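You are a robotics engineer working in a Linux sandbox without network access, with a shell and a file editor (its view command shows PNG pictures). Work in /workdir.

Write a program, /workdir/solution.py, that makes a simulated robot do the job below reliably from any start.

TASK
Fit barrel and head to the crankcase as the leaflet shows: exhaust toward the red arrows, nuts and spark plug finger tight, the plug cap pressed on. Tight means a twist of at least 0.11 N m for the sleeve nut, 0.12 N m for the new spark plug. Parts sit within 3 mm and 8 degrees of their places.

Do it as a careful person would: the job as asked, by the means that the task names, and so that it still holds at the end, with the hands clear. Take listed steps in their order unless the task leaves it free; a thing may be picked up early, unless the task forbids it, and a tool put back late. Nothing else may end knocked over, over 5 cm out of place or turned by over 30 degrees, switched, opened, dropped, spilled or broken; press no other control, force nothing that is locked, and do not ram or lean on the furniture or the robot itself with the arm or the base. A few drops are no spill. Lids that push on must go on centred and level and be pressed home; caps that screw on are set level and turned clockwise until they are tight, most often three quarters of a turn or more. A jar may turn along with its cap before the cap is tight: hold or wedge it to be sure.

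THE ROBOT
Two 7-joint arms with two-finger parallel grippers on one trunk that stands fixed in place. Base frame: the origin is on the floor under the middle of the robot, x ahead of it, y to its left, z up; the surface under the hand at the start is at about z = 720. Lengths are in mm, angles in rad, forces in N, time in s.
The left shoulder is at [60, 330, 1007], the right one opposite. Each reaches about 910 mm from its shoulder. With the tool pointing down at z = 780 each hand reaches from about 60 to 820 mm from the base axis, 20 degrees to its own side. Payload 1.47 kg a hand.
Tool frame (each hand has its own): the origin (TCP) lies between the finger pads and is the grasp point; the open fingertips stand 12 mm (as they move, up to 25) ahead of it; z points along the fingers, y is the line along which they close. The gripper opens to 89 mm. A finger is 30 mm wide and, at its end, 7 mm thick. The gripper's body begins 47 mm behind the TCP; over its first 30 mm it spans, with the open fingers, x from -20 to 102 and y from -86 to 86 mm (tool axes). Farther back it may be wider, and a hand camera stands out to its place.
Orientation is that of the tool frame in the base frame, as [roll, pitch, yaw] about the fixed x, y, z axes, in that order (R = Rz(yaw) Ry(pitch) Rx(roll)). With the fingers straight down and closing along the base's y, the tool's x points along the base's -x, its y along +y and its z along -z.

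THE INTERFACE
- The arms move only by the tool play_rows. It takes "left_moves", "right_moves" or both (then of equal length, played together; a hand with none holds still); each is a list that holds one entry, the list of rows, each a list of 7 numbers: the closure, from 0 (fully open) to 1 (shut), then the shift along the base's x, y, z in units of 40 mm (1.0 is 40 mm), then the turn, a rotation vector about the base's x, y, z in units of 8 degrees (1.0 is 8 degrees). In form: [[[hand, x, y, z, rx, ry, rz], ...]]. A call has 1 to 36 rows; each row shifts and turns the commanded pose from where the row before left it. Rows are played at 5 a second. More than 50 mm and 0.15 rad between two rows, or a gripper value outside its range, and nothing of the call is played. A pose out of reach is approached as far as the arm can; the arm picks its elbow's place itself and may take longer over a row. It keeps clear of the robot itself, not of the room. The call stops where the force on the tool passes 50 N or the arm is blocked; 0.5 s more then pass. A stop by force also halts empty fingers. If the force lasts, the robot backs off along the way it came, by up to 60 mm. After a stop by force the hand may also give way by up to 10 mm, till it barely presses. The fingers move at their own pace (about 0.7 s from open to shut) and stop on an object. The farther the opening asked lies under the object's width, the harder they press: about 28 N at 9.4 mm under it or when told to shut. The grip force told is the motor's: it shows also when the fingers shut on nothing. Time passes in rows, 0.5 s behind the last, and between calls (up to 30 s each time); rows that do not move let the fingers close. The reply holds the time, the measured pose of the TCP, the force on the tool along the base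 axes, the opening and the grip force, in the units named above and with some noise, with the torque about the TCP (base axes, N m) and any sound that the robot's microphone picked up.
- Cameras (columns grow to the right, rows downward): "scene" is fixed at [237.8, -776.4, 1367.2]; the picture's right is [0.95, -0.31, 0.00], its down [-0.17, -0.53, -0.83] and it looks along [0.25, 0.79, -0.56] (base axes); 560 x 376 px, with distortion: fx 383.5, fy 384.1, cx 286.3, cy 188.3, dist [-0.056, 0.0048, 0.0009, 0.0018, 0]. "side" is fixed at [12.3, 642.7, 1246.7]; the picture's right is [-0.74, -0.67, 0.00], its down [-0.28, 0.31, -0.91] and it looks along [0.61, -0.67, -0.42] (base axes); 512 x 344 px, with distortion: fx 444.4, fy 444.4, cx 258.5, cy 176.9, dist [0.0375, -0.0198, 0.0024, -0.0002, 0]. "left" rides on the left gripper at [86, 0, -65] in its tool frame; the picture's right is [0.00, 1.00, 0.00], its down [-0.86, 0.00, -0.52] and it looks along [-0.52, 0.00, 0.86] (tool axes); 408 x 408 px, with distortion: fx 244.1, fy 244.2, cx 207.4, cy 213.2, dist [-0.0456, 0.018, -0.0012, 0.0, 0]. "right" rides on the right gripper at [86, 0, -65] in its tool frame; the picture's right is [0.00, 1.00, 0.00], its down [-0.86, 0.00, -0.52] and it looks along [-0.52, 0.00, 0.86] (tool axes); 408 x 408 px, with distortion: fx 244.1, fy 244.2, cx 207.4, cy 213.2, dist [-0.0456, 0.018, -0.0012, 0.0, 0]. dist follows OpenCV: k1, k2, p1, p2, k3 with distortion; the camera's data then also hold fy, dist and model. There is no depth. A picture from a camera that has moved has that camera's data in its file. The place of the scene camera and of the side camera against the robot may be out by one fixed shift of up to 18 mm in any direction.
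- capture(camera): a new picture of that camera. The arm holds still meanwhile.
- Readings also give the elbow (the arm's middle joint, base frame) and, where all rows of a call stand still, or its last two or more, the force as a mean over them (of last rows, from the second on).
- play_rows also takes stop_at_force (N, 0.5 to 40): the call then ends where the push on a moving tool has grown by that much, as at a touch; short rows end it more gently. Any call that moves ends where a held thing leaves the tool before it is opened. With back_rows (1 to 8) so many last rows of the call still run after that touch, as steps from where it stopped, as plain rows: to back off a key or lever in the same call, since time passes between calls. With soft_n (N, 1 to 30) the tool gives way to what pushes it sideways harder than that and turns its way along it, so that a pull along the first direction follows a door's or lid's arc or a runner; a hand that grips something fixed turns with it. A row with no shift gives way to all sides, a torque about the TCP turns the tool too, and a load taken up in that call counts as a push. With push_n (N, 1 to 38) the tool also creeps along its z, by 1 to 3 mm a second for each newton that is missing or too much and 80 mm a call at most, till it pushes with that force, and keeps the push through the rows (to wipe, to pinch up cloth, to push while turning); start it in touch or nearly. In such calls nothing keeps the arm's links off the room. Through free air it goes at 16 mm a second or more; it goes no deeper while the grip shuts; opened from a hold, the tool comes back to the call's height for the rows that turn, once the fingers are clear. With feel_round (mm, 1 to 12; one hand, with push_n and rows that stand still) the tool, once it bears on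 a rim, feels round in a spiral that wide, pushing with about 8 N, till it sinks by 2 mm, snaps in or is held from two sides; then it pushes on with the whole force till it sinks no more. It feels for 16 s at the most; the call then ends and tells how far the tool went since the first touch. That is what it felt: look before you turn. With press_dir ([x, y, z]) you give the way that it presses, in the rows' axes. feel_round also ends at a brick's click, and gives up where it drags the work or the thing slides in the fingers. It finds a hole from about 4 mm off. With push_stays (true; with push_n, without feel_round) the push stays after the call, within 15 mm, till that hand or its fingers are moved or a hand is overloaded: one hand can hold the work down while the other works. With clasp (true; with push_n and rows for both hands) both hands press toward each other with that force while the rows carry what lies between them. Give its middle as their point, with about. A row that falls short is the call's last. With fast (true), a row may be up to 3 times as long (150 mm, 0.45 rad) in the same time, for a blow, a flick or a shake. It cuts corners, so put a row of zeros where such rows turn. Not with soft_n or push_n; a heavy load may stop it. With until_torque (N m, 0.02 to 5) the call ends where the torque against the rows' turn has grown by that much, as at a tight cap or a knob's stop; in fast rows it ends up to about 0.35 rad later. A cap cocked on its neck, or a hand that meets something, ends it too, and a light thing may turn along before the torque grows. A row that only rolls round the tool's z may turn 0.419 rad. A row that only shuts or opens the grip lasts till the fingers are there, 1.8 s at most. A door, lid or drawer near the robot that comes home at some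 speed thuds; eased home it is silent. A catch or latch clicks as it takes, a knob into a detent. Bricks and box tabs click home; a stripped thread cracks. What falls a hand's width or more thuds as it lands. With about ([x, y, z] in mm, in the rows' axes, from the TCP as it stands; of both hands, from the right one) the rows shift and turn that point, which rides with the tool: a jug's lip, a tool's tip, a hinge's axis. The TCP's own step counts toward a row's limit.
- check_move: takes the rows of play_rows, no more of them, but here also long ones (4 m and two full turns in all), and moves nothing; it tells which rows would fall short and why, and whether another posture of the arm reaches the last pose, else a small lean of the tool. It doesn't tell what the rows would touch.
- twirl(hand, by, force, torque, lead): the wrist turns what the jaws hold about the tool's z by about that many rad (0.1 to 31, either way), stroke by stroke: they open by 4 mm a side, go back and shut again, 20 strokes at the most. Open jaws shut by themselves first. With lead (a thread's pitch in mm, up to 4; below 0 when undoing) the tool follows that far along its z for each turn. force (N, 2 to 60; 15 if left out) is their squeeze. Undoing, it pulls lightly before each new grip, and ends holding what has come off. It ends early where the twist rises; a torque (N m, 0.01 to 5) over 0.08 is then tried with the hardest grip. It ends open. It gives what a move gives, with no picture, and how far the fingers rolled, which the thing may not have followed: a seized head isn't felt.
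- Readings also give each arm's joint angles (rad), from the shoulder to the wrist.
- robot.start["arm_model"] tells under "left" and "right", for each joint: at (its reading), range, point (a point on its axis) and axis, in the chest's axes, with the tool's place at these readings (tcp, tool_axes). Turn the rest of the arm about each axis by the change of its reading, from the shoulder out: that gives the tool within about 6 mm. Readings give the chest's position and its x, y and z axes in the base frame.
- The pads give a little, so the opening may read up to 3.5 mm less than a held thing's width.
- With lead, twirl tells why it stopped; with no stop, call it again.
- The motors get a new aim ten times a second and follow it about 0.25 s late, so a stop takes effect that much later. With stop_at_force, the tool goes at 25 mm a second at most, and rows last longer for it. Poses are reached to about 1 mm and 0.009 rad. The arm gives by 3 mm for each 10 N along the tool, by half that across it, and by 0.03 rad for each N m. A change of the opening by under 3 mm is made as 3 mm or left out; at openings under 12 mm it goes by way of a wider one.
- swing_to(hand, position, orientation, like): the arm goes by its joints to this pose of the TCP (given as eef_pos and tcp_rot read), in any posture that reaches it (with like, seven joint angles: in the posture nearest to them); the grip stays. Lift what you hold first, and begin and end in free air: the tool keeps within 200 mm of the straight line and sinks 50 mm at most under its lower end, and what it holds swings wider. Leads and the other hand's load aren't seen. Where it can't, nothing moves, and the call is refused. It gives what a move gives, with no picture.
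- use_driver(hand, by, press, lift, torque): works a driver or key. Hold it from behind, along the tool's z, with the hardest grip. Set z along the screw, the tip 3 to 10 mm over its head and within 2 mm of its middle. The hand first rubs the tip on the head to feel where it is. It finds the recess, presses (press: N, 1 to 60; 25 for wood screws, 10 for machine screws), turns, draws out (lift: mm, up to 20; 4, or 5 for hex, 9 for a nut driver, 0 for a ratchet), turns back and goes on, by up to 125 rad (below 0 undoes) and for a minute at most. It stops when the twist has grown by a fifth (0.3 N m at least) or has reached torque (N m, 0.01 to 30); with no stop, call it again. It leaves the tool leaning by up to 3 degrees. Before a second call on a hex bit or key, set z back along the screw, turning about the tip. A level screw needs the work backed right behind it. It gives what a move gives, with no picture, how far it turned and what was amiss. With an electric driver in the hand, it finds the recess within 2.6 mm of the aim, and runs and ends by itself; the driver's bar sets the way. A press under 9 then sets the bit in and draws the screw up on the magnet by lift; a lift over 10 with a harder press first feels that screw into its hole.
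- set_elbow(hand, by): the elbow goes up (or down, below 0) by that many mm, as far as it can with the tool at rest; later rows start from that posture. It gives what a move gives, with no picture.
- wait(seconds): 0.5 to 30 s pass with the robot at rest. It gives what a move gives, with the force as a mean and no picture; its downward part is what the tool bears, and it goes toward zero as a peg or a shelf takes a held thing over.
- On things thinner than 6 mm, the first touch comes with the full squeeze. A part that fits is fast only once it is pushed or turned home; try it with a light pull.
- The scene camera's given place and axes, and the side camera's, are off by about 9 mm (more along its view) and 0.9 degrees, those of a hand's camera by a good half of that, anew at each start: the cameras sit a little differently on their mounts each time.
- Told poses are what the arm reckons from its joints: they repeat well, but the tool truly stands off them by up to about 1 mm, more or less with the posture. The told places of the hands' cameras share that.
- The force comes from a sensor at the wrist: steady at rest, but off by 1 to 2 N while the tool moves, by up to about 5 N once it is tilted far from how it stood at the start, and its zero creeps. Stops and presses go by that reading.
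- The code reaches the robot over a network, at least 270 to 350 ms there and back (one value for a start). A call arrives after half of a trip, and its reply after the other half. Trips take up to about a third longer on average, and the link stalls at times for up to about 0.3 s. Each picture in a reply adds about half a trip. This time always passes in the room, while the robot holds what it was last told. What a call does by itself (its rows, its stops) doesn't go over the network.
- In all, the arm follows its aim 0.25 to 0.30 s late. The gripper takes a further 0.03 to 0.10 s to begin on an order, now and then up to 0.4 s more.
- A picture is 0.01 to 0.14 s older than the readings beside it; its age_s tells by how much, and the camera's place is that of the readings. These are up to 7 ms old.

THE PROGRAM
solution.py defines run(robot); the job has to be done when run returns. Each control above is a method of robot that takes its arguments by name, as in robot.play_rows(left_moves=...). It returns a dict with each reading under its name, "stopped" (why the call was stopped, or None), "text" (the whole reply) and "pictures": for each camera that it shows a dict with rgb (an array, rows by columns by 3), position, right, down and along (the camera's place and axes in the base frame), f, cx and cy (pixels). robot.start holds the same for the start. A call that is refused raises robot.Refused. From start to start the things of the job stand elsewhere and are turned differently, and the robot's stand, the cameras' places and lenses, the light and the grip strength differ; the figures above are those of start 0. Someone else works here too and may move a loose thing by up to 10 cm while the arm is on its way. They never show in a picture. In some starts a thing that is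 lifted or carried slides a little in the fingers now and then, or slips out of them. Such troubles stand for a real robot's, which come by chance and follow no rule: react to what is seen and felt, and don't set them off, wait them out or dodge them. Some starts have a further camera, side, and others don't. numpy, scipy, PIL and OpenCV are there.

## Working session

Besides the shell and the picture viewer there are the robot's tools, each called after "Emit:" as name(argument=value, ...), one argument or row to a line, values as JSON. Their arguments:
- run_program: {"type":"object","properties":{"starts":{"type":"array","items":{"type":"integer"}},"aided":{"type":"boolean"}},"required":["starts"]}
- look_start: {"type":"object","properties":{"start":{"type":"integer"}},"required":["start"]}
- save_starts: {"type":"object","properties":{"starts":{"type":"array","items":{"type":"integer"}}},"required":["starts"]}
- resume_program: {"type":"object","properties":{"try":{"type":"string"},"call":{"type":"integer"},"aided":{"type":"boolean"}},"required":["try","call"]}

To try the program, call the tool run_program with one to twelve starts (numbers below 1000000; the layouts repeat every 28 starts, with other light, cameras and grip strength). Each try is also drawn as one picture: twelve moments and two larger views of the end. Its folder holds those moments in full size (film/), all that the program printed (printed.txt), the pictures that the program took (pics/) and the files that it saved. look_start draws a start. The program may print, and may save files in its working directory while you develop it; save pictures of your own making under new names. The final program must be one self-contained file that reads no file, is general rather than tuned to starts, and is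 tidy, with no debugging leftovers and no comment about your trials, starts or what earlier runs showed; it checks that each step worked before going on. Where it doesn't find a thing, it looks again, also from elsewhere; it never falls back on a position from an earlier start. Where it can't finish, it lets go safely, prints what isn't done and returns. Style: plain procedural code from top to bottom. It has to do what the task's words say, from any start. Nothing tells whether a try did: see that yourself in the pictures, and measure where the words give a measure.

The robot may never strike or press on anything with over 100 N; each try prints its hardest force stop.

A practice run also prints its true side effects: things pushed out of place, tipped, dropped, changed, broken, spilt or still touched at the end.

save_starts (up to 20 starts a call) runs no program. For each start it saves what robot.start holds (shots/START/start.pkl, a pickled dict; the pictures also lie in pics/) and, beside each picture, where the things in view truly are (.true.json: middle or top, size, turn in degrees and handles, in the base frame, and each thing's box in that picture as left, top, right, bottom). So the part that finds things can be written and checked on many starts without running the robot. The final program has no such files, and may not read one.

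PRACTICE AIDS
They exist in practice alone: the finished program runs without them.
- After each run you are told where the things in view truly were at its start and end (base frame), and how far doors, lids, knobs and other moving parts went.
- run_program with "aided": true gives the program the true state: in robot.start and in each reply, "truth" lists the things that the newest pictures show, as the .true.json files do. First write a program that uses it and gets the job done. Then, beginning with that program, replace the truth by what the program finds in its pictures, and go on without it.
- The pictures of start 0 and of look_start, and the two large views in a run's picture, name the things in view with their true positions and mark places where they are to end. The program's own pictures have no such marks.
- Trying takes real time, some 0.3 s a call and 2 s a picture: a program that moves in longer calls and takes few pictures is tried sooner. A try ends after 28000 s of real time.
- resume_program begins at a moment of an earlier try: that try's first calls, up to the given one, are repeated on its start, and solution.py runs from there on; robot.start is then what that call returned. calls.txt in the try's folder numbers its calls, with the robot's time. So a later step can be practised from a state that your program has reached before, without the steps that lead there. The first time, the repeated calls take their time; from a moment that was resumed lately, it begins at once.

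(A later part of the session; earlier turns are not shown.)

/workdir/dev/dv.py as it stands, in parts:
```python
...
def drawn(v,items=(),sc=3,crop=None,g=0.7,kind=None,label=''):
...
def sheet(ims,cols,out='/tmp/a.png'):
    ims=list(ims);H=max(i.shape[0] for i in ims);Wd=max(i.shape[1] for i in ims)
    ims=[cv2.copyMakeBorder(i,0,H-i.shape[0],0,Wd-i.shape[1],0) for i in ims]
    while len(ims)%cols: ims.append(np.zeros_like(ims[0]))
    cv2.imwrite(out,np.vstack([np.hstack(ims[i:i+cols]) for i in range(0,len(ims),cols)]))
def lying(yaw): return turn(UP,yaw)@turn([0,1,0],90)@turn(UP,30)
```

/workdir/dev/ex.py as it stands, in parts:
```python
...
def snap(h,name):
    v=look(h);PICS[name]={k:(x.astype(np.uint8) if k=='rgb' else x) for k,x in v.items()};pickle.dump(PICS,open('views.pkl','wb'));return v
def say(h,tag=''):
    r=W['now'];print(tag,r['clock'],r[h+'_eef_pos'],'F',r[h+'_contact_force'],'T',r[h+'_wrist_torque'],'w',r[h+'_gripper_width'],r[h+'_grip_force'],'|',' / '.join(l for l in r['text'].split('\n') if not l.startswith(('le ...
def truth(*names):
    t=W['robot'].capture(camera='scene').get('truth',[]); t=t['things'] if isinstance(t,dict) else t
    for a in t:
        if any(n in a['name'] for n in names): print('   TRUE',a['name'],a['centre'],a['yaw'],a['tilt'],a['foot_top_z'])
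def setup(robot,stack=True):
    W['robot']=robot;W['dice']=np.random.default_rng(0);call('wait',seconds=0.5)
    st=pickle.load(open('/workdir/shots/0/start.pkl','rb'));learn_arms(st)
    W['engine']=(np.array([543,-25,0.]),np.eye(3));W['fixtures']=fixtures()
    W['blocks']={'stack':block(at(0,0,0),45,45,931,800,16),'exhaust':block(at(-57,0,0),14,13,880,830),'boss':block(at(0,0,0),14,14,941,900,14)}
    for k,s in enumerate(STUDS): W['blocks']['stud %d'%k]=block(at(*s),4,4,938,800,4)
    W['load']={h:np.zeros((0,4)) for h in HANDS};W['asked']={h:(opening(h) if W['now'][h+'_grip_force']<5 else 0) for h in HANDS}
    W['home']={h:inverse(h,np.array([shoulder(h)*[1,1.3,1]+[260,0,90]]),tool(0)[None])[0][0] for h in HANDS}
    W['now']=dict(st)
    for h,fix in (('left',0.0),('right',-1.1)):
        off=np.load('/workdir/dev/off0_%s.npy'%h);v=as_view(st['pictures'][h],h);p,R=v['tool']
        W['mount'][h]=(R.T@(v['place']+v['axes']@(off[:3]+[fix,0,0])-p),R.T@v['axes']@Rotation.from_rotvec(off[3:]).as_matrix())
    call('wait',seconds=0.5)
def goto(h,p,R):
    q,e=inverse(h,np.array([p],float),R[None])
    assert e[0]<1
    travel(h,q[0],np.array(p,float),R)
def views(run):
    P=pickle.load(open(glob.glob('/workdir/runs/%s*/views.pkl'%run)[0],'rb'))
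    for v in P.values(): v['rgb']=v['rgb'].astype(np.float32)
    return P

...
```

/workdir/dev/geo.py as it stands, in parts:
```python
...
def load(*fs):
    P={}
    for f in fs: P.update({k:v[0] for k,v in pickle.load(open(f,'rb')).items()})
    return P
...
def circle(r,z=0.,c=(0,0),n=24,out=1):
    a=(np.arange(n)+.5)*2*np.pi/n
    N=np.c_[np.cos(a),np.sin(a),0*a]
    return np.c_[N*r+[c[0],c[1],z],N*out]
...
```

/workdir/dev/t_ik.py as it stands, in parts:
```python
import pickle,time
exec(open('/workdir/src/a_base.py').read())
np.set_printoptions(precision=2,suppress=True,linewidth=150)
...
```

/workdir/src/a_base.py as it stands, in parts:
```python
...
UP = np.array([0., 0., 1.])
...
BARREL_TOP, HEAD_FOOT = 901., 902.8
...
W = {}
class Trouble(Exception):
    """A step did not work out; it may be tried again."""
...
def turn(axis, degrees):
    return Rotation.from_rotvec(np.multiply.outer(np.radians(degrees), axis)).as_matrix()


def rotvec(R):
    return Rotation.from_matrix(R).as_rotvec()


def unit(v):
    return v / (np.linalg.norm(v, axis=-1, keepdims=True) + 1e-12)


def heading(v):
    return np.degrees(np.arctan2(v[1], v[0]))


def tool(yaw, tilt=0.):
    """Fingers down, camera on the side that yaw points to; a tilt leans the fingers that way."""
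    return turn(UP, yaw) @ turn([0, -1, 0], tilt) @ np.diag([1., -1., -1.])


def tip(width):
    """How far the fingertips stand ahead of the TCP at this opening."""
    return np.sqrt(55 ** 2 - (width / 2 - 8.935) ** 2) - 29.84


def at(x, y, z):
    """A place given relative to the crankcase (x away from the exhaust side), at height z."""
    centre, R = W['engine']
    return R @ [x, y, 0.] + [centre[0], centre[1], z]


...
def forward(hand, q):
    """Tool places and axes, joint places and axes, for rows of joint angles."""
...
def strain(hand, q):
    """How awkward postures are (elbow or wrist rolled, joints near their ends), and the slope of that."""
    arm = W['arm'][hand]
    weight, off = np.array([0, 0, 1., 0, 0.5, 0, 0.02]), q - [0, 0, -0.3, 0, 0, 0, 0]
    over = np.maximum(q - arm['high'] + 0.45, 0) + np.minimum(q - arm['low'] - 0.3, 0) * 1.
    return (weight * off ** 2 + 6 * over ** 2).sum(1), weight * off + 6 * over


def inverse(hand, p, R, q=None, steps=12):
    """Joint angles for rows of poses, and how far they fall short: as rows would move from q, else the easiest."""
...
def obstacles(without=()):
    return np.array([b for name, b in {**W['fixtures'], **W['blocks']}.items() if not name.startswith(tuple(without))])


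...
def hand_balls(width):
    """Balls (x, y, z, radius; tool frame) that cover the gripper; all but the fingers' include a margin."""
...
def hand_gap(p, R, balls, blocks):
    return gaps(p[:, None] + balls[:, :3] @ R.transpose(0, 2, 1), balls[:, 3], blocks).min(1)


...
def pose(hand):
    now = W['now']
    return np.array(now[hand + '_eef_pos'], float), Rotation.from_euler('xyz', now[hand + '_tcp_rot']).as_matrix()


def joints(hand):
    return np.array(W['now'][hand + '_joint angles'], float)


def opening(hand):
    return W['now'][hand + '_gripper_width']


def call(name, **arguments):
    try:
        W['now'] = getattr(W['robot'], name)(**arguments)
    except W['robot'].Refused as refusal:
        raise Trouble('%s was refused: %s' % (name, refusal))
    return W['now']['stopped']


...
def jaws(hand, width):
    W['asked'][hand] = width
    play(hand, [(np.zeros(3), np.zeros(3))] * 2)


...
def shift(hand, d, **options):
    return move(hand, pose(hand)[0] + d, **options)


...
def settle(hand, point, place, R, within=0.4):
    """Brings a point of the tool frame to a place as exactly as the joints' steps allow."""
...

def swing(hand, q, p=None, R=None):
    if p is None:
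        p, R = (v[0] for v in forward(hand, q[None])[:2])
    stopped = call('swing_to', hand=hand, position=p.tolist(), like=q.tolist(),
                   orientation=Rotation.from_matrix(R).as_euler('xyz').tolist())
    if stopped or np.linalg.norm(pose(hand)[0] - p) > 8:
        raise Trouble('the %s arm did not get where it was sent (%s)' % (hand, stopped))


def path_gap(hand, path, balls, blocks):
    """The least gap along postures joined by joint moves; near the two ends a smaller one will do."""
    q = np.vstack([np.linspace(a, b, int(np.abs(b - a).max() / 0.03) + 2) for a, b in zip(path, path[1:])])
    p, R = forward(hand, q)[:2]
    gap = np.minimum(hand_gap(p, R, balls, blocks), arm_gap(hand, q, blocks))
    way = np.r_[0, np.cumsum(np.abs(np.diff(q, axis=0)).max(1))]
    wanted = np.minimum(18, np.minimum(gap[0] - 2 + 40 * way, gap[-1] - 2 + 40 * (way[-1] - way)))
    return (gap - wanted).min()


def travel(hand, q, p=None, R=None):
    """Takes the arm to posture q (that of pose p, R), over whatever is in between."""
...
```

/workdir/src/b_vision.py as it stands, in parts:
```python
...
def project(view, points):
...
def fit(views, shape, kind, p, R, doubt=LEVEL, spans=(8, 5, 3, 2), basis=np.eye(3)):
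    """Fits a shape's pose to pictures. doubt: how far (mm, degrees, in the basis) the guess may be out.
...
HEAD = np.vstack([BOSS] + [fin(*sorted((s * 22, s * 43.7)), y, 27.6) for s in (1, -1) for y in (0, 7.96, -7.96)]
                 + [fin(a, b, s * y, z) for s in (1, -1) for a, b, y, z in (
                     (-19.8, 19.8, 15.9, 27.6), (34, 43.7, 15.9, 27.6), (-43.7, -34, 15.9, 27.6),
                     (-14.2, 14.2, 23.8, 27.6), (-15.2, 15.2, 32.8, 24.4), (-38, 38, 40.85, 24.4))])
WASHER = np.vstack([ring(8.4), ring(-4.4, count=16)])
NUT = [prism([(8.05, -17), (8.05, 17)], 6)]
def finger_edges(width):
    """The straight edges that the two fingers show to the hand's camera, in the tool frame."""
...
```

```bash
cd /workdir; cat >> src/b_vision.py <<'E'


def mount_from_fingers(view):
    """The camera's place and axes in the tool frame, from where it sees the fingers, and how well they fit."""
    p, R = view['tool']
    own = dict(view, place=R.T @ (view['place'] - p), axes=R.T @ view['axes'], hidden=0 * view['hidden'])
    shape, ray = finger_edges(view['width']), unit(15 * UP - own['place'])
    guesses = [fit([own], shape, 'dark', far * ray + high * np.cross(ray, [0, 1, 0]) + [0, side, 0], np.eye(3),
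                   (8, 8, 8, 0, 0, 0), (9, 6, 3)) for far in (-14, -5, 5, 14) for high in (-5, 0, 5) for side in (-4, 4)]
    best = max(guesses, key=lambda guess: guess[2])[0]
    shifted, turned, score = fit([own], shape, 'dark', best, np.eye(3), (8, 8, 8, 1.5, 1.5, 1.5), (4, 2, 2))
    return turned.T @ (own['place'] - shifted), turned.T @ own['axes'], score
E
python - <<'E'
s=open('/workdir/src/a_base.py').read()
a=s.index("def swing(hand");b=s.index("def path_gap")
s=s[:a]+'''def swing(hand, q, p=None, R=None, splits=2):
    """A joint move to posture q; a wide one is made in parts, so that it keeps to the way that was checked."""
    way, axes = forward(hand, np.linspace(joints(hand), q, 9))[:2]
    if p is None:
        p, R = way[-1], axes[-1]
    wide = (np.linalg.norm(way - np.linspace(way[0], way[-1], 9), axis=1).max() > 140
            or way[:, 2].min() < min(way[0, 2], way[-1, 2]) - 30)
    if not (wide and splits):
        try:
            stopped = call('swing_to', hand=hand, position=p.tolist(), like=q.tolist(),
                           orientation=Rotation.from_matrix(R).as_euler('xyz').tolist())
        except Trouble:
            if not splits:
                raise
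        else:
            if stopped or np.linalg.norm(pose(hand)[0] - p) > 8:
                raise Trouble('the %s arm did not get where it was sent (%s)' % (hand, stopped))
            return
    swing(hand, (joints(hand) + q) / 2, splits=splits - 1)
    swing(hand, q, p, R, splits - 1)


'''+s[b:]
open('/workdir/src/a_base.py','w').write(s)
s=open('/workdir/dev/ex.py').read()
a=s.index("    W['now']=dict(st)");b=s.index("    call('wait',seconds=0.5)\ndef goto")
s=s[:a]+"    W['mount']=pickle.load(open('/workdir/dev/mount0.pkl','rb'))\n"+s[b:]
open('/workdir/dev/ex.py','w').write(s)
E
cat > /tmp/t.py <<'E'
exec(open('/workdir/dev/ex.py').read())
P=views('015_start0');Q=views('014');M={}
for k,v in list(P.items())+[('right '+k,Q[k]) for k in('w_look','n_look')]:
    pl,ax,sc=mount_from_fingers(v);h=k.split()[0]
    if sc>.75: print(k,pl,np.degrees(rotvec(ax)),round(sc,2))
    if sc>M.get(h,(0,0,0))[2]: M[h]=(pl,ax,sc)
pickle.dump({h:M[h][:2] for h in M},open('/workdir/dev/mount0.pkl','wb'))
E
python /tmp/t.py
cat > solution.py <<'E'
exec(open('/workdir/dev/ex.py').read())
def run(robot):
    setup(robot);h='right'
    R=tool(0,0)
    G=np.array([611.5,-184.5,743.6]);gp=np.array([0,0,tip(17)-3])
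    jaws(h,30);goto(h,G-R@gp+[0,0,25],R)
    G,_,s=fit([snap(h,'w_look')],WASHER,'light',G,np.eye(3),(5,5,0,0,0,0));print(G,s)
    settle(h,gp,G,R,.5);jaws(h,12);p,Rm=pose(h);inh=Rm.T@(G-p);inh[1]=0
    shift(h,[0,0,25],step=8)
    T=at(27,-27,948);goto(h,T-R@inh,R)
    v=snap(h,'w_hover');C,Rc,s=fit([v],HEAD,'light',at(-.5,.5,HEAD_FOOT),np.eye(3),(3,3,1,0,0,2),(4,3,2,2));print('head',C,heading(Rc[:,0]),s)
    p,Rm=pose(h);print('washer',p+Rm@inh,fit([v],WASHER,'light',p+Rm@inh,np.eye(3),(2,2,2,0,0,0),(3,2,2))[::2])
    T=C+Rc@[27,-27,0];T[2]=941
    settle(h,inh,T,R);snap(h,'w_hover2');shift(h,[0,0,-8],step=1,stop_at_force=3);say(h,'down');p,Rm=pose(h);print('washer at',p+Rm@inh);snap(h,'w_down')
    jaws(h,24);shift(h,[0,0,40]);truth('washer');snap(h,'w_done')
    # nut
    a=turn(UP,36.6)[:,0];N=np.array([514.6,-165.2,739]);R=tool(36.6,45)
    g=N-8*a; gp=np.array([-15+6*.707,0,tip(16)-6*.707])
    jaws(h,28)
    goto(h,g-R@gp+[0,0,45],R)
    N,Rn,s=fit([snap(h,'n_look')],NUT,'brass',N,lying(36.6));print(N,heading(Rn[:,2]),s)
    a=Rn[:,2];g=N-8*a;R=tool(heading(a),45)
    settle(h,gp,g+[0,0,8],R,.6)
    shift(h,[0,0,-14],step=1,stop_at_force=3);p,Rm=pose(h);print('corner',p+Rm@[-15,0,tip(28)])
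    shift(h,[0,0,1.2]);jaws(h,0);snap(h,'n_grip');p0=pose(h)[0]
    shift(h,[0,0,40],step=10);v=snap(h,'n_lift')
    N,Rn,s=fit([v],NUT,'brass',N+pose(h)[0]-p0,Rn,(3,1,1,40,8,2),basis=turn(UP,heading(a)));print(N,Rn,s)
    p,Rm=pose(h);inh=Rm.T@(N-p);Rin=Rm.T@Rn;print(inh,Rin)
    W['load'][h]=np.array([[*inh,20]])
    T=C+[27,-27,0];T[2]=938+17+15
    yaws=np.arange(-180,180,15.);Rs=np.array([tool(y,-45) for y in yaws]);ps=T-Rs@inh
    q,e=inverse(h,ps,Rs);gap=hand_gap(ps-[0,0,22],Rs,hand_balls(16),obstacles())
    k=np.argmin(np.where((e<1)&(gap>1),strain(h,q)[0],99));R=Rs[k];print(yaws[k])
    travel(h,q[k],ps[k],R);say(h,'hover');v=snap(h,'n_hover');truth('nut')
    p,Rm=pose(h);print(p+Rm@inh);N,Rn,s=fit([v],NUT,'brass',p+Rm@inh,Rm@Rin,(1,1,1,2,5,20),basis=turn(UP,yaws[k]));print(N,Rn,s)
    C2,Rc,s=fit([v],HEAD,'light',C,np.eye(3),(3,3,1,0,0,2),(3,2,2));print('head',C2,s)
    T[2]=938+17+2
    settle(h,inh,T,R);snap(h,'n_hover2')
    shift(h,[0,0,-14],step=1,stop_at_force=3);say(h,'down');p,Rm=pose(h);print('nut foot at',p+Rm@inh-[0,0,17]);snap(h,'n_down');truth('nut')
    pickle.dump((inh,Rin,C),open('state.pkl','wb'))
E
```

```text
left c1 [ 81.79  -0.16 -67.39] [-24.45 -24.42  88.13] 0.89
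left c2 [ 81.73  -1.4  -67.56] [-24.78 -23.91  87.91] 0.78
left c3 [ 81.31  -0.76 -67.92] [-24.31 -23.88  88.11] 0.87
left c4 [ 81.82  -1.47 -67.27] [-24.87 -23.98  87.88] 0.89
left f88 [ 81.78  -1.58 -67.37] [-24.84 -23.91  87.83] 0.92
left f60 [ 82.17  -1.78 -67.28] [-25.14 -24.01  87.76] 0.87
left f30 [ 82.91  -1.04 -66.51] [-25.26 -24.67  87.8 ] 1.0
left f10 [ 82.43  -0.92 -66.34] [-25.17 -24.59  87.87] 1.0
right c0 [ 90.02   3.41 -64.41] [-24.31 -24.05  87.88] 0.76
right c1 [ 89.94   2.87 -64.28] [-24.44 -23.9   87.7 ] 0.79
right c3 [ 90.01   3.1  -64.36] [-24.44 -23.89  87.85] 0.88
right c4 [ 89.67   3.91 -64.63] [-24.08 -24.01  88.12] 0.78
right f60 [ 90.42   3.53 -64.1 ] [-24.5  -24.28  87.85] 0.81
right f30 [ 90.71   3.29 -64.09] [-24.68 -24.23  87.83] 0.85
right f10 [ 90.49   3.47 -62.98] [-24.84 -24.49  87.89] 0.95
right w_look [ 90.02   3.13 -65.36] [-24.18 -23.69  87.83] 0.92
right n_look [ 89.34   3.52 -64.04] [-24.21 -23.97  87.95] 0.89
```

Emit:
resume_program(
  try="012_start0",
  call=178,
  aided=true,
)

```text
start 0: the program ran to its end; ended at 328 s after 59 calls; force stops 0; side effects: te head is still touched; te nut1 is still touched; picture: runs/017_start0/film.png
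truly, at the start (base frame, mm): base gasket middle [613.0, 160.0, 745.0], turned -90.0 degrees; cylinder barrel middle [404.0, 154.0, 773.0], turned -66.0 degrees; head gasket middle [613.0, 275.0, 745.0], turned -90.0 degrees; finned head middle [493.0, 290.0, 751.0], turned -90.0 degrees; washer middle [613.0, -185.0, 743.0], turned -90.0 degrees; washer middle [613.0, -235.0, 743.0], turned -90.0 degrees; washer middle [613.0, -285.0, 743.0], turned -90.0 degrees; washer middle [613.0, -335.0, 743.0], turned -90.0 degrees; sleeve nut middle [389.0, -192.0, 739.0], turned -153.0 degrees; sleeve nut middle [516.0, -165.0, 739.0], turned -55.0 degrees; sleeve nut middle [528.0, -404.0, 739.0], turned 65.0 degrees; sleeve nut middle [641.0, -124.0, 739.0], turned -85.0 degrees; new spark plug middle [646.0, 70.0, 742.0], turned 164.0 degrees; plug cap middle [419.0, 38.0, 742.0], turned -164.0 degrees; crankcase middle [543.0, -25.0, 835.0], turned -90.0 degrees
truly, at the end (base frame, mm): base gasket middle [543.0, -25.0, 829.0], turned -90.0 degrees; cylinder barrel middle [531.0, -25.0, 860.0], turned -90.0 degrees; finned head middle [543.0, -24.0, 922.0], turned -90.0 degrees; washer middle [613.0, -235.0, 743.0], turned -90.0 degrees; washer middle [613.0, -285.0, 743.0], turned -90.0 degrees; washer middle [613.0, -335.0, 743.0], turned -90.0 degrees; sleeve nut middle [389.0, -192.0, 739.0], turned -136.0 degrees; sleeve nut middle [570.0, -52.0, 943.0], turned 119.0 degrees; sleeve nut middle [528.0, -404.0, 739.0], turned 52.0 degrees; sleeve nut middle [641.0, -124.0, 739.0], turned -73.0 degrees; new spark plug middle [646.0, 70.0, 742.0], turned 165.0 degrees; plug cap middle [419.0, 40.0, 742.0], turned 107.0 degrees; crankcase middle [543.0, -25.0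, 835.0], turned -90.0 degrees; engine board middle [513.0, -25.0, 734.0], turned -90.0 degrees; leaflet middle [785.0, 177.0, 995.0], turned -91.0 degrees; hammer middle [835.0, -227.0, 861.0], turned -93.0 degrees
[ 611.38 -184.73  743.6 ] 0.8
head [542.67 -24.52 903.45] -0.3486591156301715 0.5363128491620112
washer [570.38 -52.13 948.6 ] (array([570.5 , -51.86, 948.94]), np.float64(0.45161290322580644))
down 282.1 [569.1, -51.9, 955.8] F [-0.3, -0.2, 1.5] T [0.0, -0.01, 0.0] w 16.8 16.4 | 
washer at [568.86 -51.93 933.6 ]
   TRUE washer [570.0, -52.0, 918.0] -90.0 0 [917.0, 919.0]
   TRUE washer [613.0, -235.0, 743.0] -90.0 0 [742.0, 744.0]
   TRUE washer [613.0, -285.0, 743.0] -90.0 0 [742.0, 744.0]
   TRUE washer [613.0, -335.0, 743.0] -90.0 0 [742.0, 744.0]
[ 514.53 -165.37  739.  ] 36.0294171955434 0.8493150684931506
corner [ 507.38 -170.01  731.74]
[ 514.58 -164.7   779.11] [[-0.13 -0.58  0.8 ]
 [ 0.32  0.74  0.59]
 [-0.94  0.33  0.09]] 0.7142857142857143
[-4.28  0.2  26.88] [[-0.61  0.21  0.77]
 [-0.33 -0.94 -0.  ]
 [ 0.72 -0.26  0.64]]
120.0
hover 317.8 [559.1, -33.7, 986.6] F [0.4, 0.2, 1.1] T [0.1, 0.12, -0.06] w 16.0 27.4 | 
   TRUE sleeve nut [389.0, -192.0, 739.0] -135.0 90 [732.0, 746.0]
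   TRUE sleeve nut [571.0, -54.0, 969.0] 120.0 1 [952.0, 986.0]
   TRUE sleeve nut [528.0, -404.0, 739.0] 52.0 90 [732.0, 746.0]
   TRUE sleeve nut [641.0, -124.0, 739.0] -72.0 90 [732.0, 746.0]
[570.26 -52.63 970.54]
[570.25 -52.37 970.31] [[ 0.16 -0.99 -0.02]
 [-0.99 -0.17  0.03]
 [-0.03  0.02 -1.  ]] 0.8
head [542.99 -24.27 904.1 ] 0.3773006134969325
down 326.7 [558.5, -32.7, 960.0] F [1.1, -0.2, 1.2] T [0.09, 0.15, -0.06] w 16.0 27.7 | stopped in row 14 (right hand): the force on the tool changed by as much as was asked; the commanded pose now lies on the row's line, as far along as the tool got
nut foot at [569.67 -51.69 927.01]
   TRUE sleeve nut [389.0, -192.0, 739.0] -136.0 90 [732.0, 746.0]
   TRUE sleeve nut [570.0, -52.0, 943.0] 119.0 0 [926.0, 960.0]
   TRUE sleeve nut [528.0, -404.0, 739.0] 52.0 90 [732.0, 746.0]
   TRUE sleeve nut [641.0, -124.0, 739.0] -73.0 90 [732.0, 746.0]
```

```bash
cd /workdir; cat > /tmp/t.py <<'E'
exec(open('/workdir/dev/ex.py').read())
P=views('017')
sheet([drawn(P[k],sc=2.5,crop=(120,204,250)) for k in ('w_hover','w_down','w_done','n_lift','n_hover','n_down')],3)
E
python /tmp/t.py; tail -3 runs/017_start0/calls.txt | cut -c1-200
cat > solution.py <<'E'
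exec(open('/workdir/dev/ex.py').read())
def nutz():
    t=W['robot'].capture(camera='right').get('truth',[]); t=t['things'] if isinstance(t,dict) else t
    print('   ',[(a['name'],a['centre'],a['yaw'],a['tilt']) for a in t if a['centre'][2]>900 and a['name'] in('sleeve nut','finned head')])
def run(robot):
    setup(robot);h='right'
    inh,Rin,C=pickle.load(open('/workdir/runs/017_start0/state.pkl','rb'))
    shift(h,[0,0,2]);jaws(h,26);nutz();p,R=pose(h);shift(h,-25*R[:,2]+[0,0,25]);nutz()
    N=C+[27,-27,0];N[2]=943
    R=tool(30);gp=np.array([0,0,tip(14)]);jaws(h,26)
    goto(h,N+[0,0,35]-R@gp,R);v=snap(h,'top');nutz()
    best=max((fit([v],NUT,'brass',N+[0,0,dz],turn(UP,a),(2,2,5,0,0,30)) for a in (0,20,40) for dz in(-6,0)),key=lambda f:f[2]);print(best[0],heading(best[1][:,0]),best[2])
    N=best[0];a=heading(best[1][:,0]);a=(a-30+30)%60-30+30;R=tool(a);print('yaw',a)
    settle(h,gp,N+[0,0,17-10],R);snap(h,'around')
    jaws(h,10);say(h,'grip');shift(h,[0,0,-3],step=1,stop_at_force=3);say(h,'down');nutz()
    for k in range(3):
        call('twirl',hand=h,by=6.28,force=20,torque=0.15,lead=1.0);say(h,'twirl');nutz();snap(h,'tw%d'%k)
        print(W['now']['text'][-500:] if k==0 else '')
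E
```

```text
234 326.7 s play_rows
235 327.0 s capture
236 327.5 s capture
```

View /tmp/a.png

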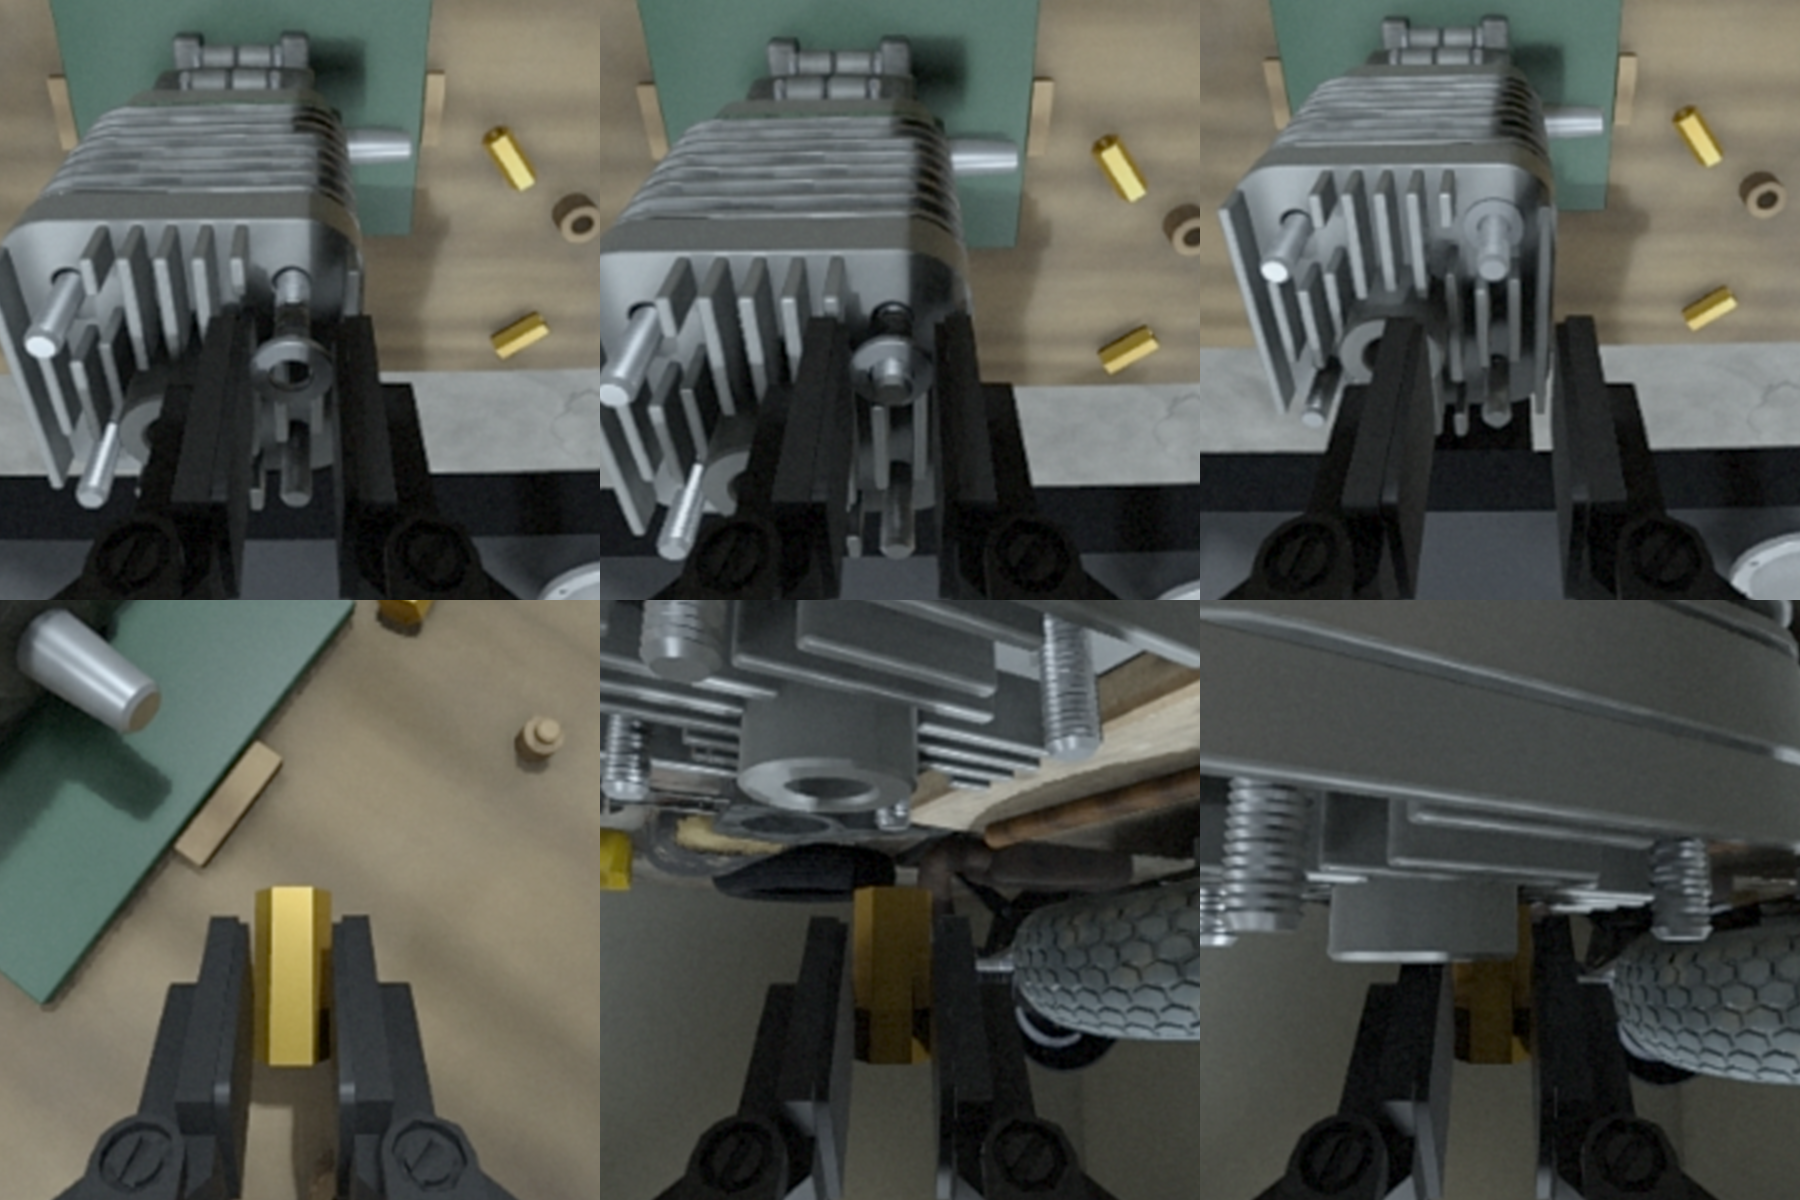

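Emit:
resume_program(
  try="017_start0",
  call=234,
  aided=true,
)

```text
start 0: the program ran to its end; ended at 428 s after 26 calls; force stops 0; side effects: none; picture: runs/018_start0/film.png
truly, at the start (base frame, mm): base gasket middle [613.0, 160.0, 745.0], turned -90.0 degrees; cylinder barrel middle [404.0, 154.0, 773.0], turned -66.0 degrees; head gasket middle [613.0, 275.0, 745.0], turned -90.0 degrees; finned head middle [493.0, 290.0, 751.0], turned -90.0 degrees; washer middle [613.0, -185.0, 743.0], turned -90.0 degrees; washer middle [613.0, -235.0, 743.0], turned -90.0 degrees; washer middle [613.0, -285.0, 743.0], turned -90.0 degrees; washer middle [613.0, -335.0, 743.0], turned -90.0 degrees; sleeve nut middle [389.0, -192.0, 739.0], turned -153.0 degrees; sleeve nut middle [516.0, -165.0, 739.0], turned -55.0 degrees; sleeve nut middle [528.0, -404.0, 739.0], turned 65.0 degrees; sleeve nut middle [641.0, -124.0, 739.0], turned -85.0 degrees; new spark plug middle [646.0, 70.0, 742.0], turned 164.0 degrees; plug cap middle [419.0, 38.0, 742.0], turned -164.0 degrees; crankcase middle [543.0, -25.0, 835.0], turned -90.0 degrees
truly, at the end (base frame, mm): base gasket middle [543.0, -25.0, 829.0], turned -90.0 degrees; cylinder barrel middle [531.0, -25.0, 860.0], turned -90.0 degrees; finned head middle [543.0, -24.0, 922.0], turned -90.0 degrees; washer middle [570.0, -52.0, 918.0], turned -90.0 degrees; washer middle [613.0, -235.0, 743.0], turned -90.0 degrees; washer middle [613.0, -285.0, 743.0], turned -90.0 degrees; washer middle [613.0, -335.0, 743.0], turned -90.0 degrees; sleeve nut middle [389.0, -192.0, 739.0], turned -135.0 degrees; sleeve nut middle [570.0, -52.0, 940.0], turned 126.0 degrees; sleeve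 nut middle [528.0, -404.0, 739.0], turned 51.0 degrees; sleeve nut middle [641.0, -124.0, 739.0], turned -71.0 degrees; new spark plug middle [646.0, 70.0, 742.0], turned 165.0 degrees; plug cap middle [419.0, 40.0, 742.0], turned 107.0 degrees; crankcase middle [543.0, -25.0, 835.0], turned -90.0 degrees; engine board middle [513.0, -25.0, 734.0], turned -90.0 degrees; leaflet middle [785.0, 177.0, 995.0], turned -91.0 degrees
    [('finned head', [543.0, -24.0, 922.0], -90.0, 0), ('sleeve nut', [570.0, -52.0, 943.0], 119.0, 0)]
    [('finned head', [543.0, -24.0, 922.0], -90.0, 0), ('sleeve nut', [570.0, -52.0, 943.0], 119.0, 0)]
    [('finned head', [543.0, -24.0, 922.0], -90.0, 0), ('sleeve nut', [570.0, -52.0, 943.0], 119.0, 0)]
[568.88 -51.67 943.04] 36.33223847868145 0.7536231884057971
yaw 36.33223847868145
grip 342.1 [569.1, -51.5, 975.5] F [-0.3, -0.1, 0.4] T [-0.01, -0.07, 0.0] w 14.1 17.4 | 
down 343.8 [569.2, -51.5, 975.5] F [-0.3, -0.1, 0.8] T [0.0, -0.05, 0.0] w 14.1 17.2 | stopped in row 3 (right hand): the force on the tool changed by as much as was asked; the commanded pose now lies on the row's line, as far along as the tool got
    [('finned head', [543.0, -24.0, 922.0], -90.0, 0), ('sleeve nut', [570.0, -52.0, 943.0], 128.0, 1)]
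twirl 362.9 [569.0, -52.8, 973.9] F [0.2, 0.0, 0.2] T [-0.01, 0.03, 0.0] w 23.2 0.0 | fingers rolled: 6.283 / strokes: 3
    [('finned head', [543.0, -24.0, 922.0], -90.0, 0), ('sleeve nut', [570.0, -52.0, 942.0], 126.0, 0)]
elbow: [7.1, 451.9, 1273.1]
right_eef_pos: [569.0, -52.8, 973.9]
right_tcp_rot: [-3.14, 0.0, -2.506]
right_contact_force: [0.2, 0.0, 0.2]
right_mean force: [0.04, 0.1, 0.21]
right_wrist_torque: [-0.01, 0.03, 0.0]
right_gripper_width: 23.2
right_grip_force: 0.0
right_joint angles: [0.846, 0.4, -0.431, 1.538, 0.171, 1.243, 2.896]
right_elbow: [181.1, -226.3, 1258.2]
chest position: [-0.1, -0.1, 1006.9]
chest axes: [[1.0, 0.0, 0.0], [0.0, 1.0, 0.0], [0.0, 0.0, 1.0]]
fingers rolled: 6.283
strokes: 3
twirl 399.1 [569.9, -51.9, 973.0] F [0.3, -0.2, 0.3] T [0.03, 0.02, 0.0] w 22.4 0.0 | fingers rolled: 6.283 / strokes: 4
    [('finned head', [543.0, -24.0, 922.0], -90.0, 0), ('sleeve nut', [570.0, -52.0, 941.0], 126.0, 0)]

twirl 427.1 [569.3, -51.7, 971.7] F [-0.1, 0.0, 0.2] T [0.0, -0.03, 0.0] w 22.4 0.1 | fingers rolled: 6.283 / strokes: 4
    [('finned head', [543.0, -24.0, 922.0], -90.0, 0), ('sleeve nut', [570.0, -52.0, 940.0], 126.0, 0)]
```

```bash
cd /workdir; cat >> dev/ex.py <<'E'
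def top(*names,cam='right',z=900):
    t=W['robot'].capture(camera=cam).get('truth',[]); t=t['things'] if isinstance(t,dict) else t
    print('   ',[(a['name'],a['centre'],a['yaw'],a['tilt'],a['foot_top_z']) for a in t if a['centre'][2]>z and any(n in a['name'] for n in names)])
def aim(h,target,yaw,tilt,dist):
    R=tool(yaw,tilt);pl,ax=W['mount'][h];d=unit(ax[:,2]-0.15*ax[:,1]);goto(h,np.array(target,float)-R@(pl+dist*d),R)
E
cat > solution.py <<'E'
exec(open('/workdir/dev/ex.py').read())
def run(robot):
    setup(robot);h='right';t=time.time()
    for k in range(2):
        call('twirl',hand=h,by=31,force=20,torque=0.16,lead=1.0);say(h,'twirl');top('nut');print(time.time()-t,[k for k in W['now'] if not k.startswith(('left','right'))])
    snap(h,'tight')
    W['asked'][h]=opening(h);shift(h,[0,0,40]);travel(h,W['home'][h]);h='left';jaws(h,60)
    for k,(yaw,tilt) in enumerate(((-20,35),(0,15),(-70,25),(30,25))):
        try: aim(h,[646,70,742],yaw,tilt,190);snap(h,'plug%d'%k)
        except Exception as e: print(k,repr(e))
    for k,(yaw,tilt) in enumerate(((-40,35),(-130,25),(60,25))):
        try: aim(h,[419,40,742],yaw,tilt,170);snap(h,'cap%d'%k)
        except Exception as e: print(k,repr(e))
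E
```

```text
(no output)
```

Emit:
resume_program(
  try="018_start0",
  call=260,
  aided=true,
)

```text
start 0: the program ran to its end; ended at 559 s after 32 calls; force stops 0; side effects: none; picture: runs/019_start0/film.png
truly, at the start (base frame, mm): base gasket middle [613.0, 160.0, 745.0], turned -90.0 degrees; cylinder barrel middle [404.0, 154.0, 773.0], turned -66.0 degrees; head gasket middle [613.0, 275.0, 745.0], turned -90.0 degrees; finned head middle [493.0, 290.0, 751.0], turned -90.0 degrees; washer middle [613.0, -185.0, 743.0], turned -90.0 degrees; washer middle [613.0, -235.0, 743.0], turned -90.0 degrees; washer middle [613.0, -285.0, 743.0], turned -90.0 degrees; washer middle [613.0, -335.0, 743.0], turned -90.0 degrees; sleeve nut middle [389.0, -192.0, 739.0], turned -153.0 degrees; sleeve nut middle [516.0, -165.0, 739.0], turned -55.0 degrees; sleeve nut middle [528.0, -404.0, 739.0], turned 65.0 degrees; sleeve nut middle [641.0, -124.0, 739.0], turned -85.0 degrees; new spark plug middle [646.0, 70.0, 742.0], turned 164.0 degrees; plug cap middle [419.0, 38.0, 742.0], turned -164.0 degrees; crankcase middle [543.0, -25.0, 835.0], turned -90.0 degrees
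truly, at the end (base frame, mm): base gasket middle [543.0, -25.0, 829.0], turned -90.0 degrees; cylinder barrel middle [531.0, -26.0, 860.0], turned -90.0 degrees; finned head middle [543.0, -26.0, 922.0], turned -90.0 degrees; washer middle [613.0, -235.0, 743.0], turned -90.0 degrees; washer middle [613.0, -285.0, 743.0], turned -90.0 degrees; washer middle [613.0, -335.0, 743.0], turned -90.0 degrees; sleeve nut middle [389.0, -192.0, 739.0], turned -135.0 degrees; sleeve nut middle [570.0, -52.0, 936.0], turned 116.0 degrees; sleeve nut middle [528.0, -404.0, 739.0], turned 51.0 degrees; sleeve nut middle [641.0, -124.0, 739.0], turned -71.0 degrees; new spark plug middle [646.0, 70.0, 742.0], turned 165.0 degrees; plug cap middle [418.0, 40.0, 742.0], turned 107.0 degrees; engine board middle [513.0, -25.0, 734.0], turned -90.0 degrees; crankcase middle [543.0, -25.0, 835.0], turned -90.0 degrees; leaflet middle [785.0, 177.0, 995.0], turned -91.0 degrees
twirl 491.3 [569.0, -52.0, 967.4] F [0.1, -0.4, 0.4] T [0.05, -0.01, 0.0] w 22.4 0.1 | fingers rolled: 18.675 / strokes: 7
    [('sleeve nut', [570.0, -52.0, 936.0], 136.0, 0, [919.0, 953.0])]
165.0326271057129 ['stopped', 'text', 'clock', 'chest position', 'chest axes', 'fingers rolled', 'strokes', 'truth', 'pictures']
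twirl 511.3 [568.8, -52.0, 967.1] F [0.1, -0.2, 0.3] T [0.02, -0.01, 0.0] w 22.4 0.0 | fingers rolled: 0.175 / strokes: 2 / stopped: the twist at the wrist rose to the torque asked for
    [('sleeve nut', [570.0, -52.0, 936.0], 113.0, 0, [919.0, 953.0])]
225.58833241462708 ['stopped', 'text', 'clock', 'chest position', 'chest axes', 'fingers rolled', 'strokes', 'truth', 'pictures']
0 Trouble('no free way for the left arm')
3 Trouble('the left arm did not get where it was sent (None)')
```

```bash
cd /workdir; cat runs/019_start0/calls.txt | tail -32 | tr '\n' ';'; cat > /tmp/t.py <<'E'
exec(open('/workdir/dev/ex.py').read())
P=views('019');print(list(P))
sheet([drawn(P[k],sc=5,crop=(60,*project(P[k],np.array([646,70,742.]) if k[0]=='p' else np.array([419,40,742.])))) for k in P if k!='tight']+[drawn(P['tight'],sc=3,crop=(100,204,270))],3)
E
python /tmp/t.py
```

```text
261 429.2 s wait;262 430.6 s wait;263 491.3 s twirl;264 491.6 s capture;265 511.3 s twirl;266 511.6 s capture;267 512.0 s capture;268 513.4 s play_rows;269 516.4 s swing_to;270 518.9 s play_rows;271 521.3 s swing_to;272 522.5 s swing_to;273 522.8 s capture;274 524.5 s swing_to;275 527.6 s swing_to;276 528.8 s swing_to;277 529.1 s capture;278 532.0 s swing_to;279 534.6 s swing_to;280 535.9 s swing_to;281 538.6 s swing_to;282 541.6 s swing_to;283 543.0 s swing_to;284 543.3 s capture;285 545.6 s swing_to;286 548.2 s swing_to;287 548.5 s capture;288 550.0 s swing_to;289 553.2 s swing_to;290 556.9 s swing_to;291 558.2 s swing_to;292 558.5 s capture;['tight', 'plug1', 'plug2', 'cap0', 'cap1', 'cap2']
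```

View /tmp/a.png

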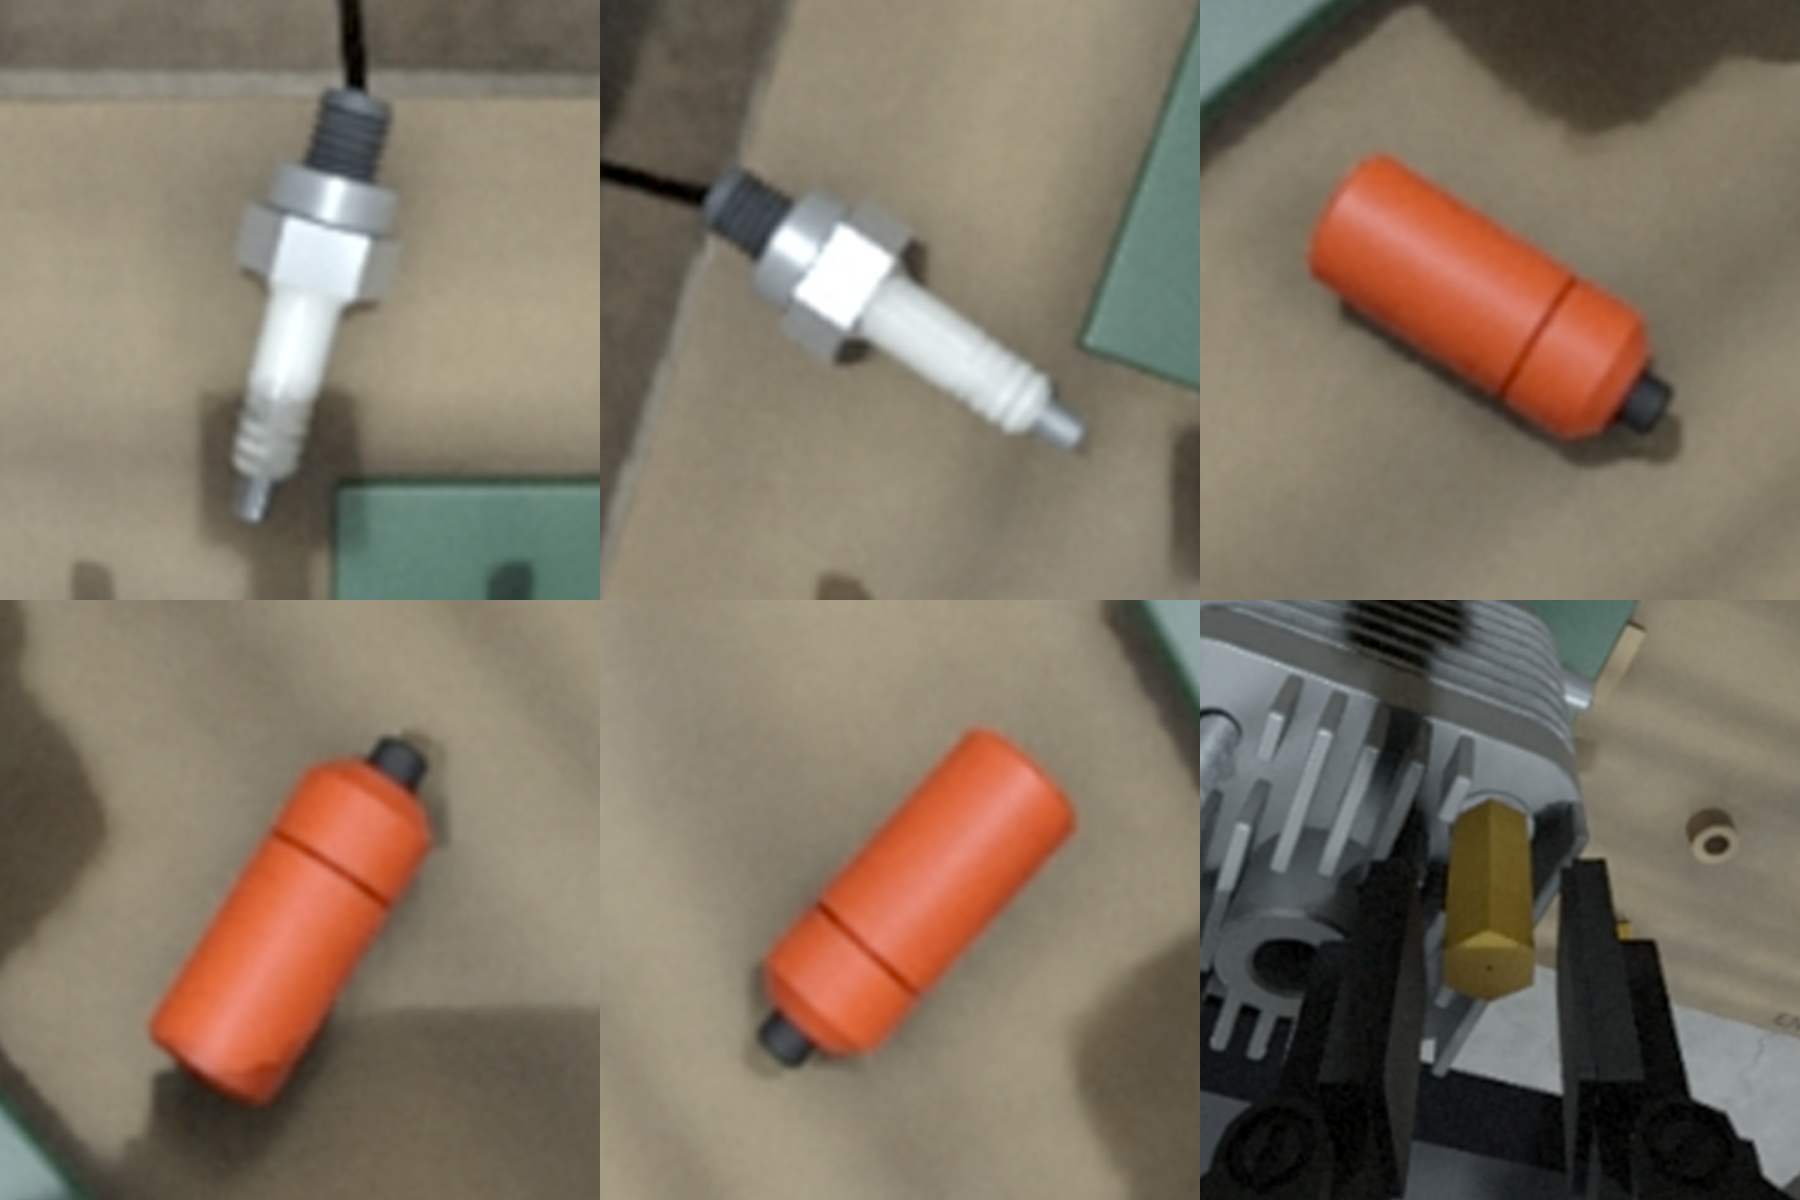

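```bash
cd /workdir; cat >> dev/dv.py <<'E'
def ortho(v,c,yaw,hx,hy,sc=10,grid=5):
    xs,ys=np.meshgrid(np.arange(-hx,hx,1/sc),np.arange(hy,-hy,-1/sc));P=np.stack([xs,ys,0*xs],-1)@turn(UP,yaw).T+c;uv=project(v,P).astype(np.float32)
    im=cv2.remap((255*(v['rgb'][:,:,::-1]/255)**.7).astype(np.uint8),uv[...,0],uv[...,1],cv2.INTER_CUBIC)
    if grid:
        for x in np.arange(-hx//grid*grid,hx,grid):
            for y in np.arange(-hy//grid*grid,hy,grid): cv2.circle(im,(int((x+hx)*sc),int((hy-y)*sc)),2 if x==0 or y==0 else 1,(255,255,0),-1)
    return im
E
cat > /tmp/t.py <<'E'
exec(open('/workdir/dev/ex.py').read())
P=views('019')
for k in ('plug1','plug2','cap0','cap1'): print(k,P[k]['place'])
sheet([ortho(P[k],np.array([646,70,742.5]),166.5,40,16) for k in('plug1','plug2')]+[ortho(P[k],np.array([418,40,742.]),107,40,16) for k in('cap0','cap1')],2)
E
python /tmp/t.py
```

```text
plug1 [674.77  70.85 929.8 ]
plug2 [645.12  75.84 931.98]
cap0 [393.46  63.07 908.99]
cap1 [423.71  43.13 911.84]
```

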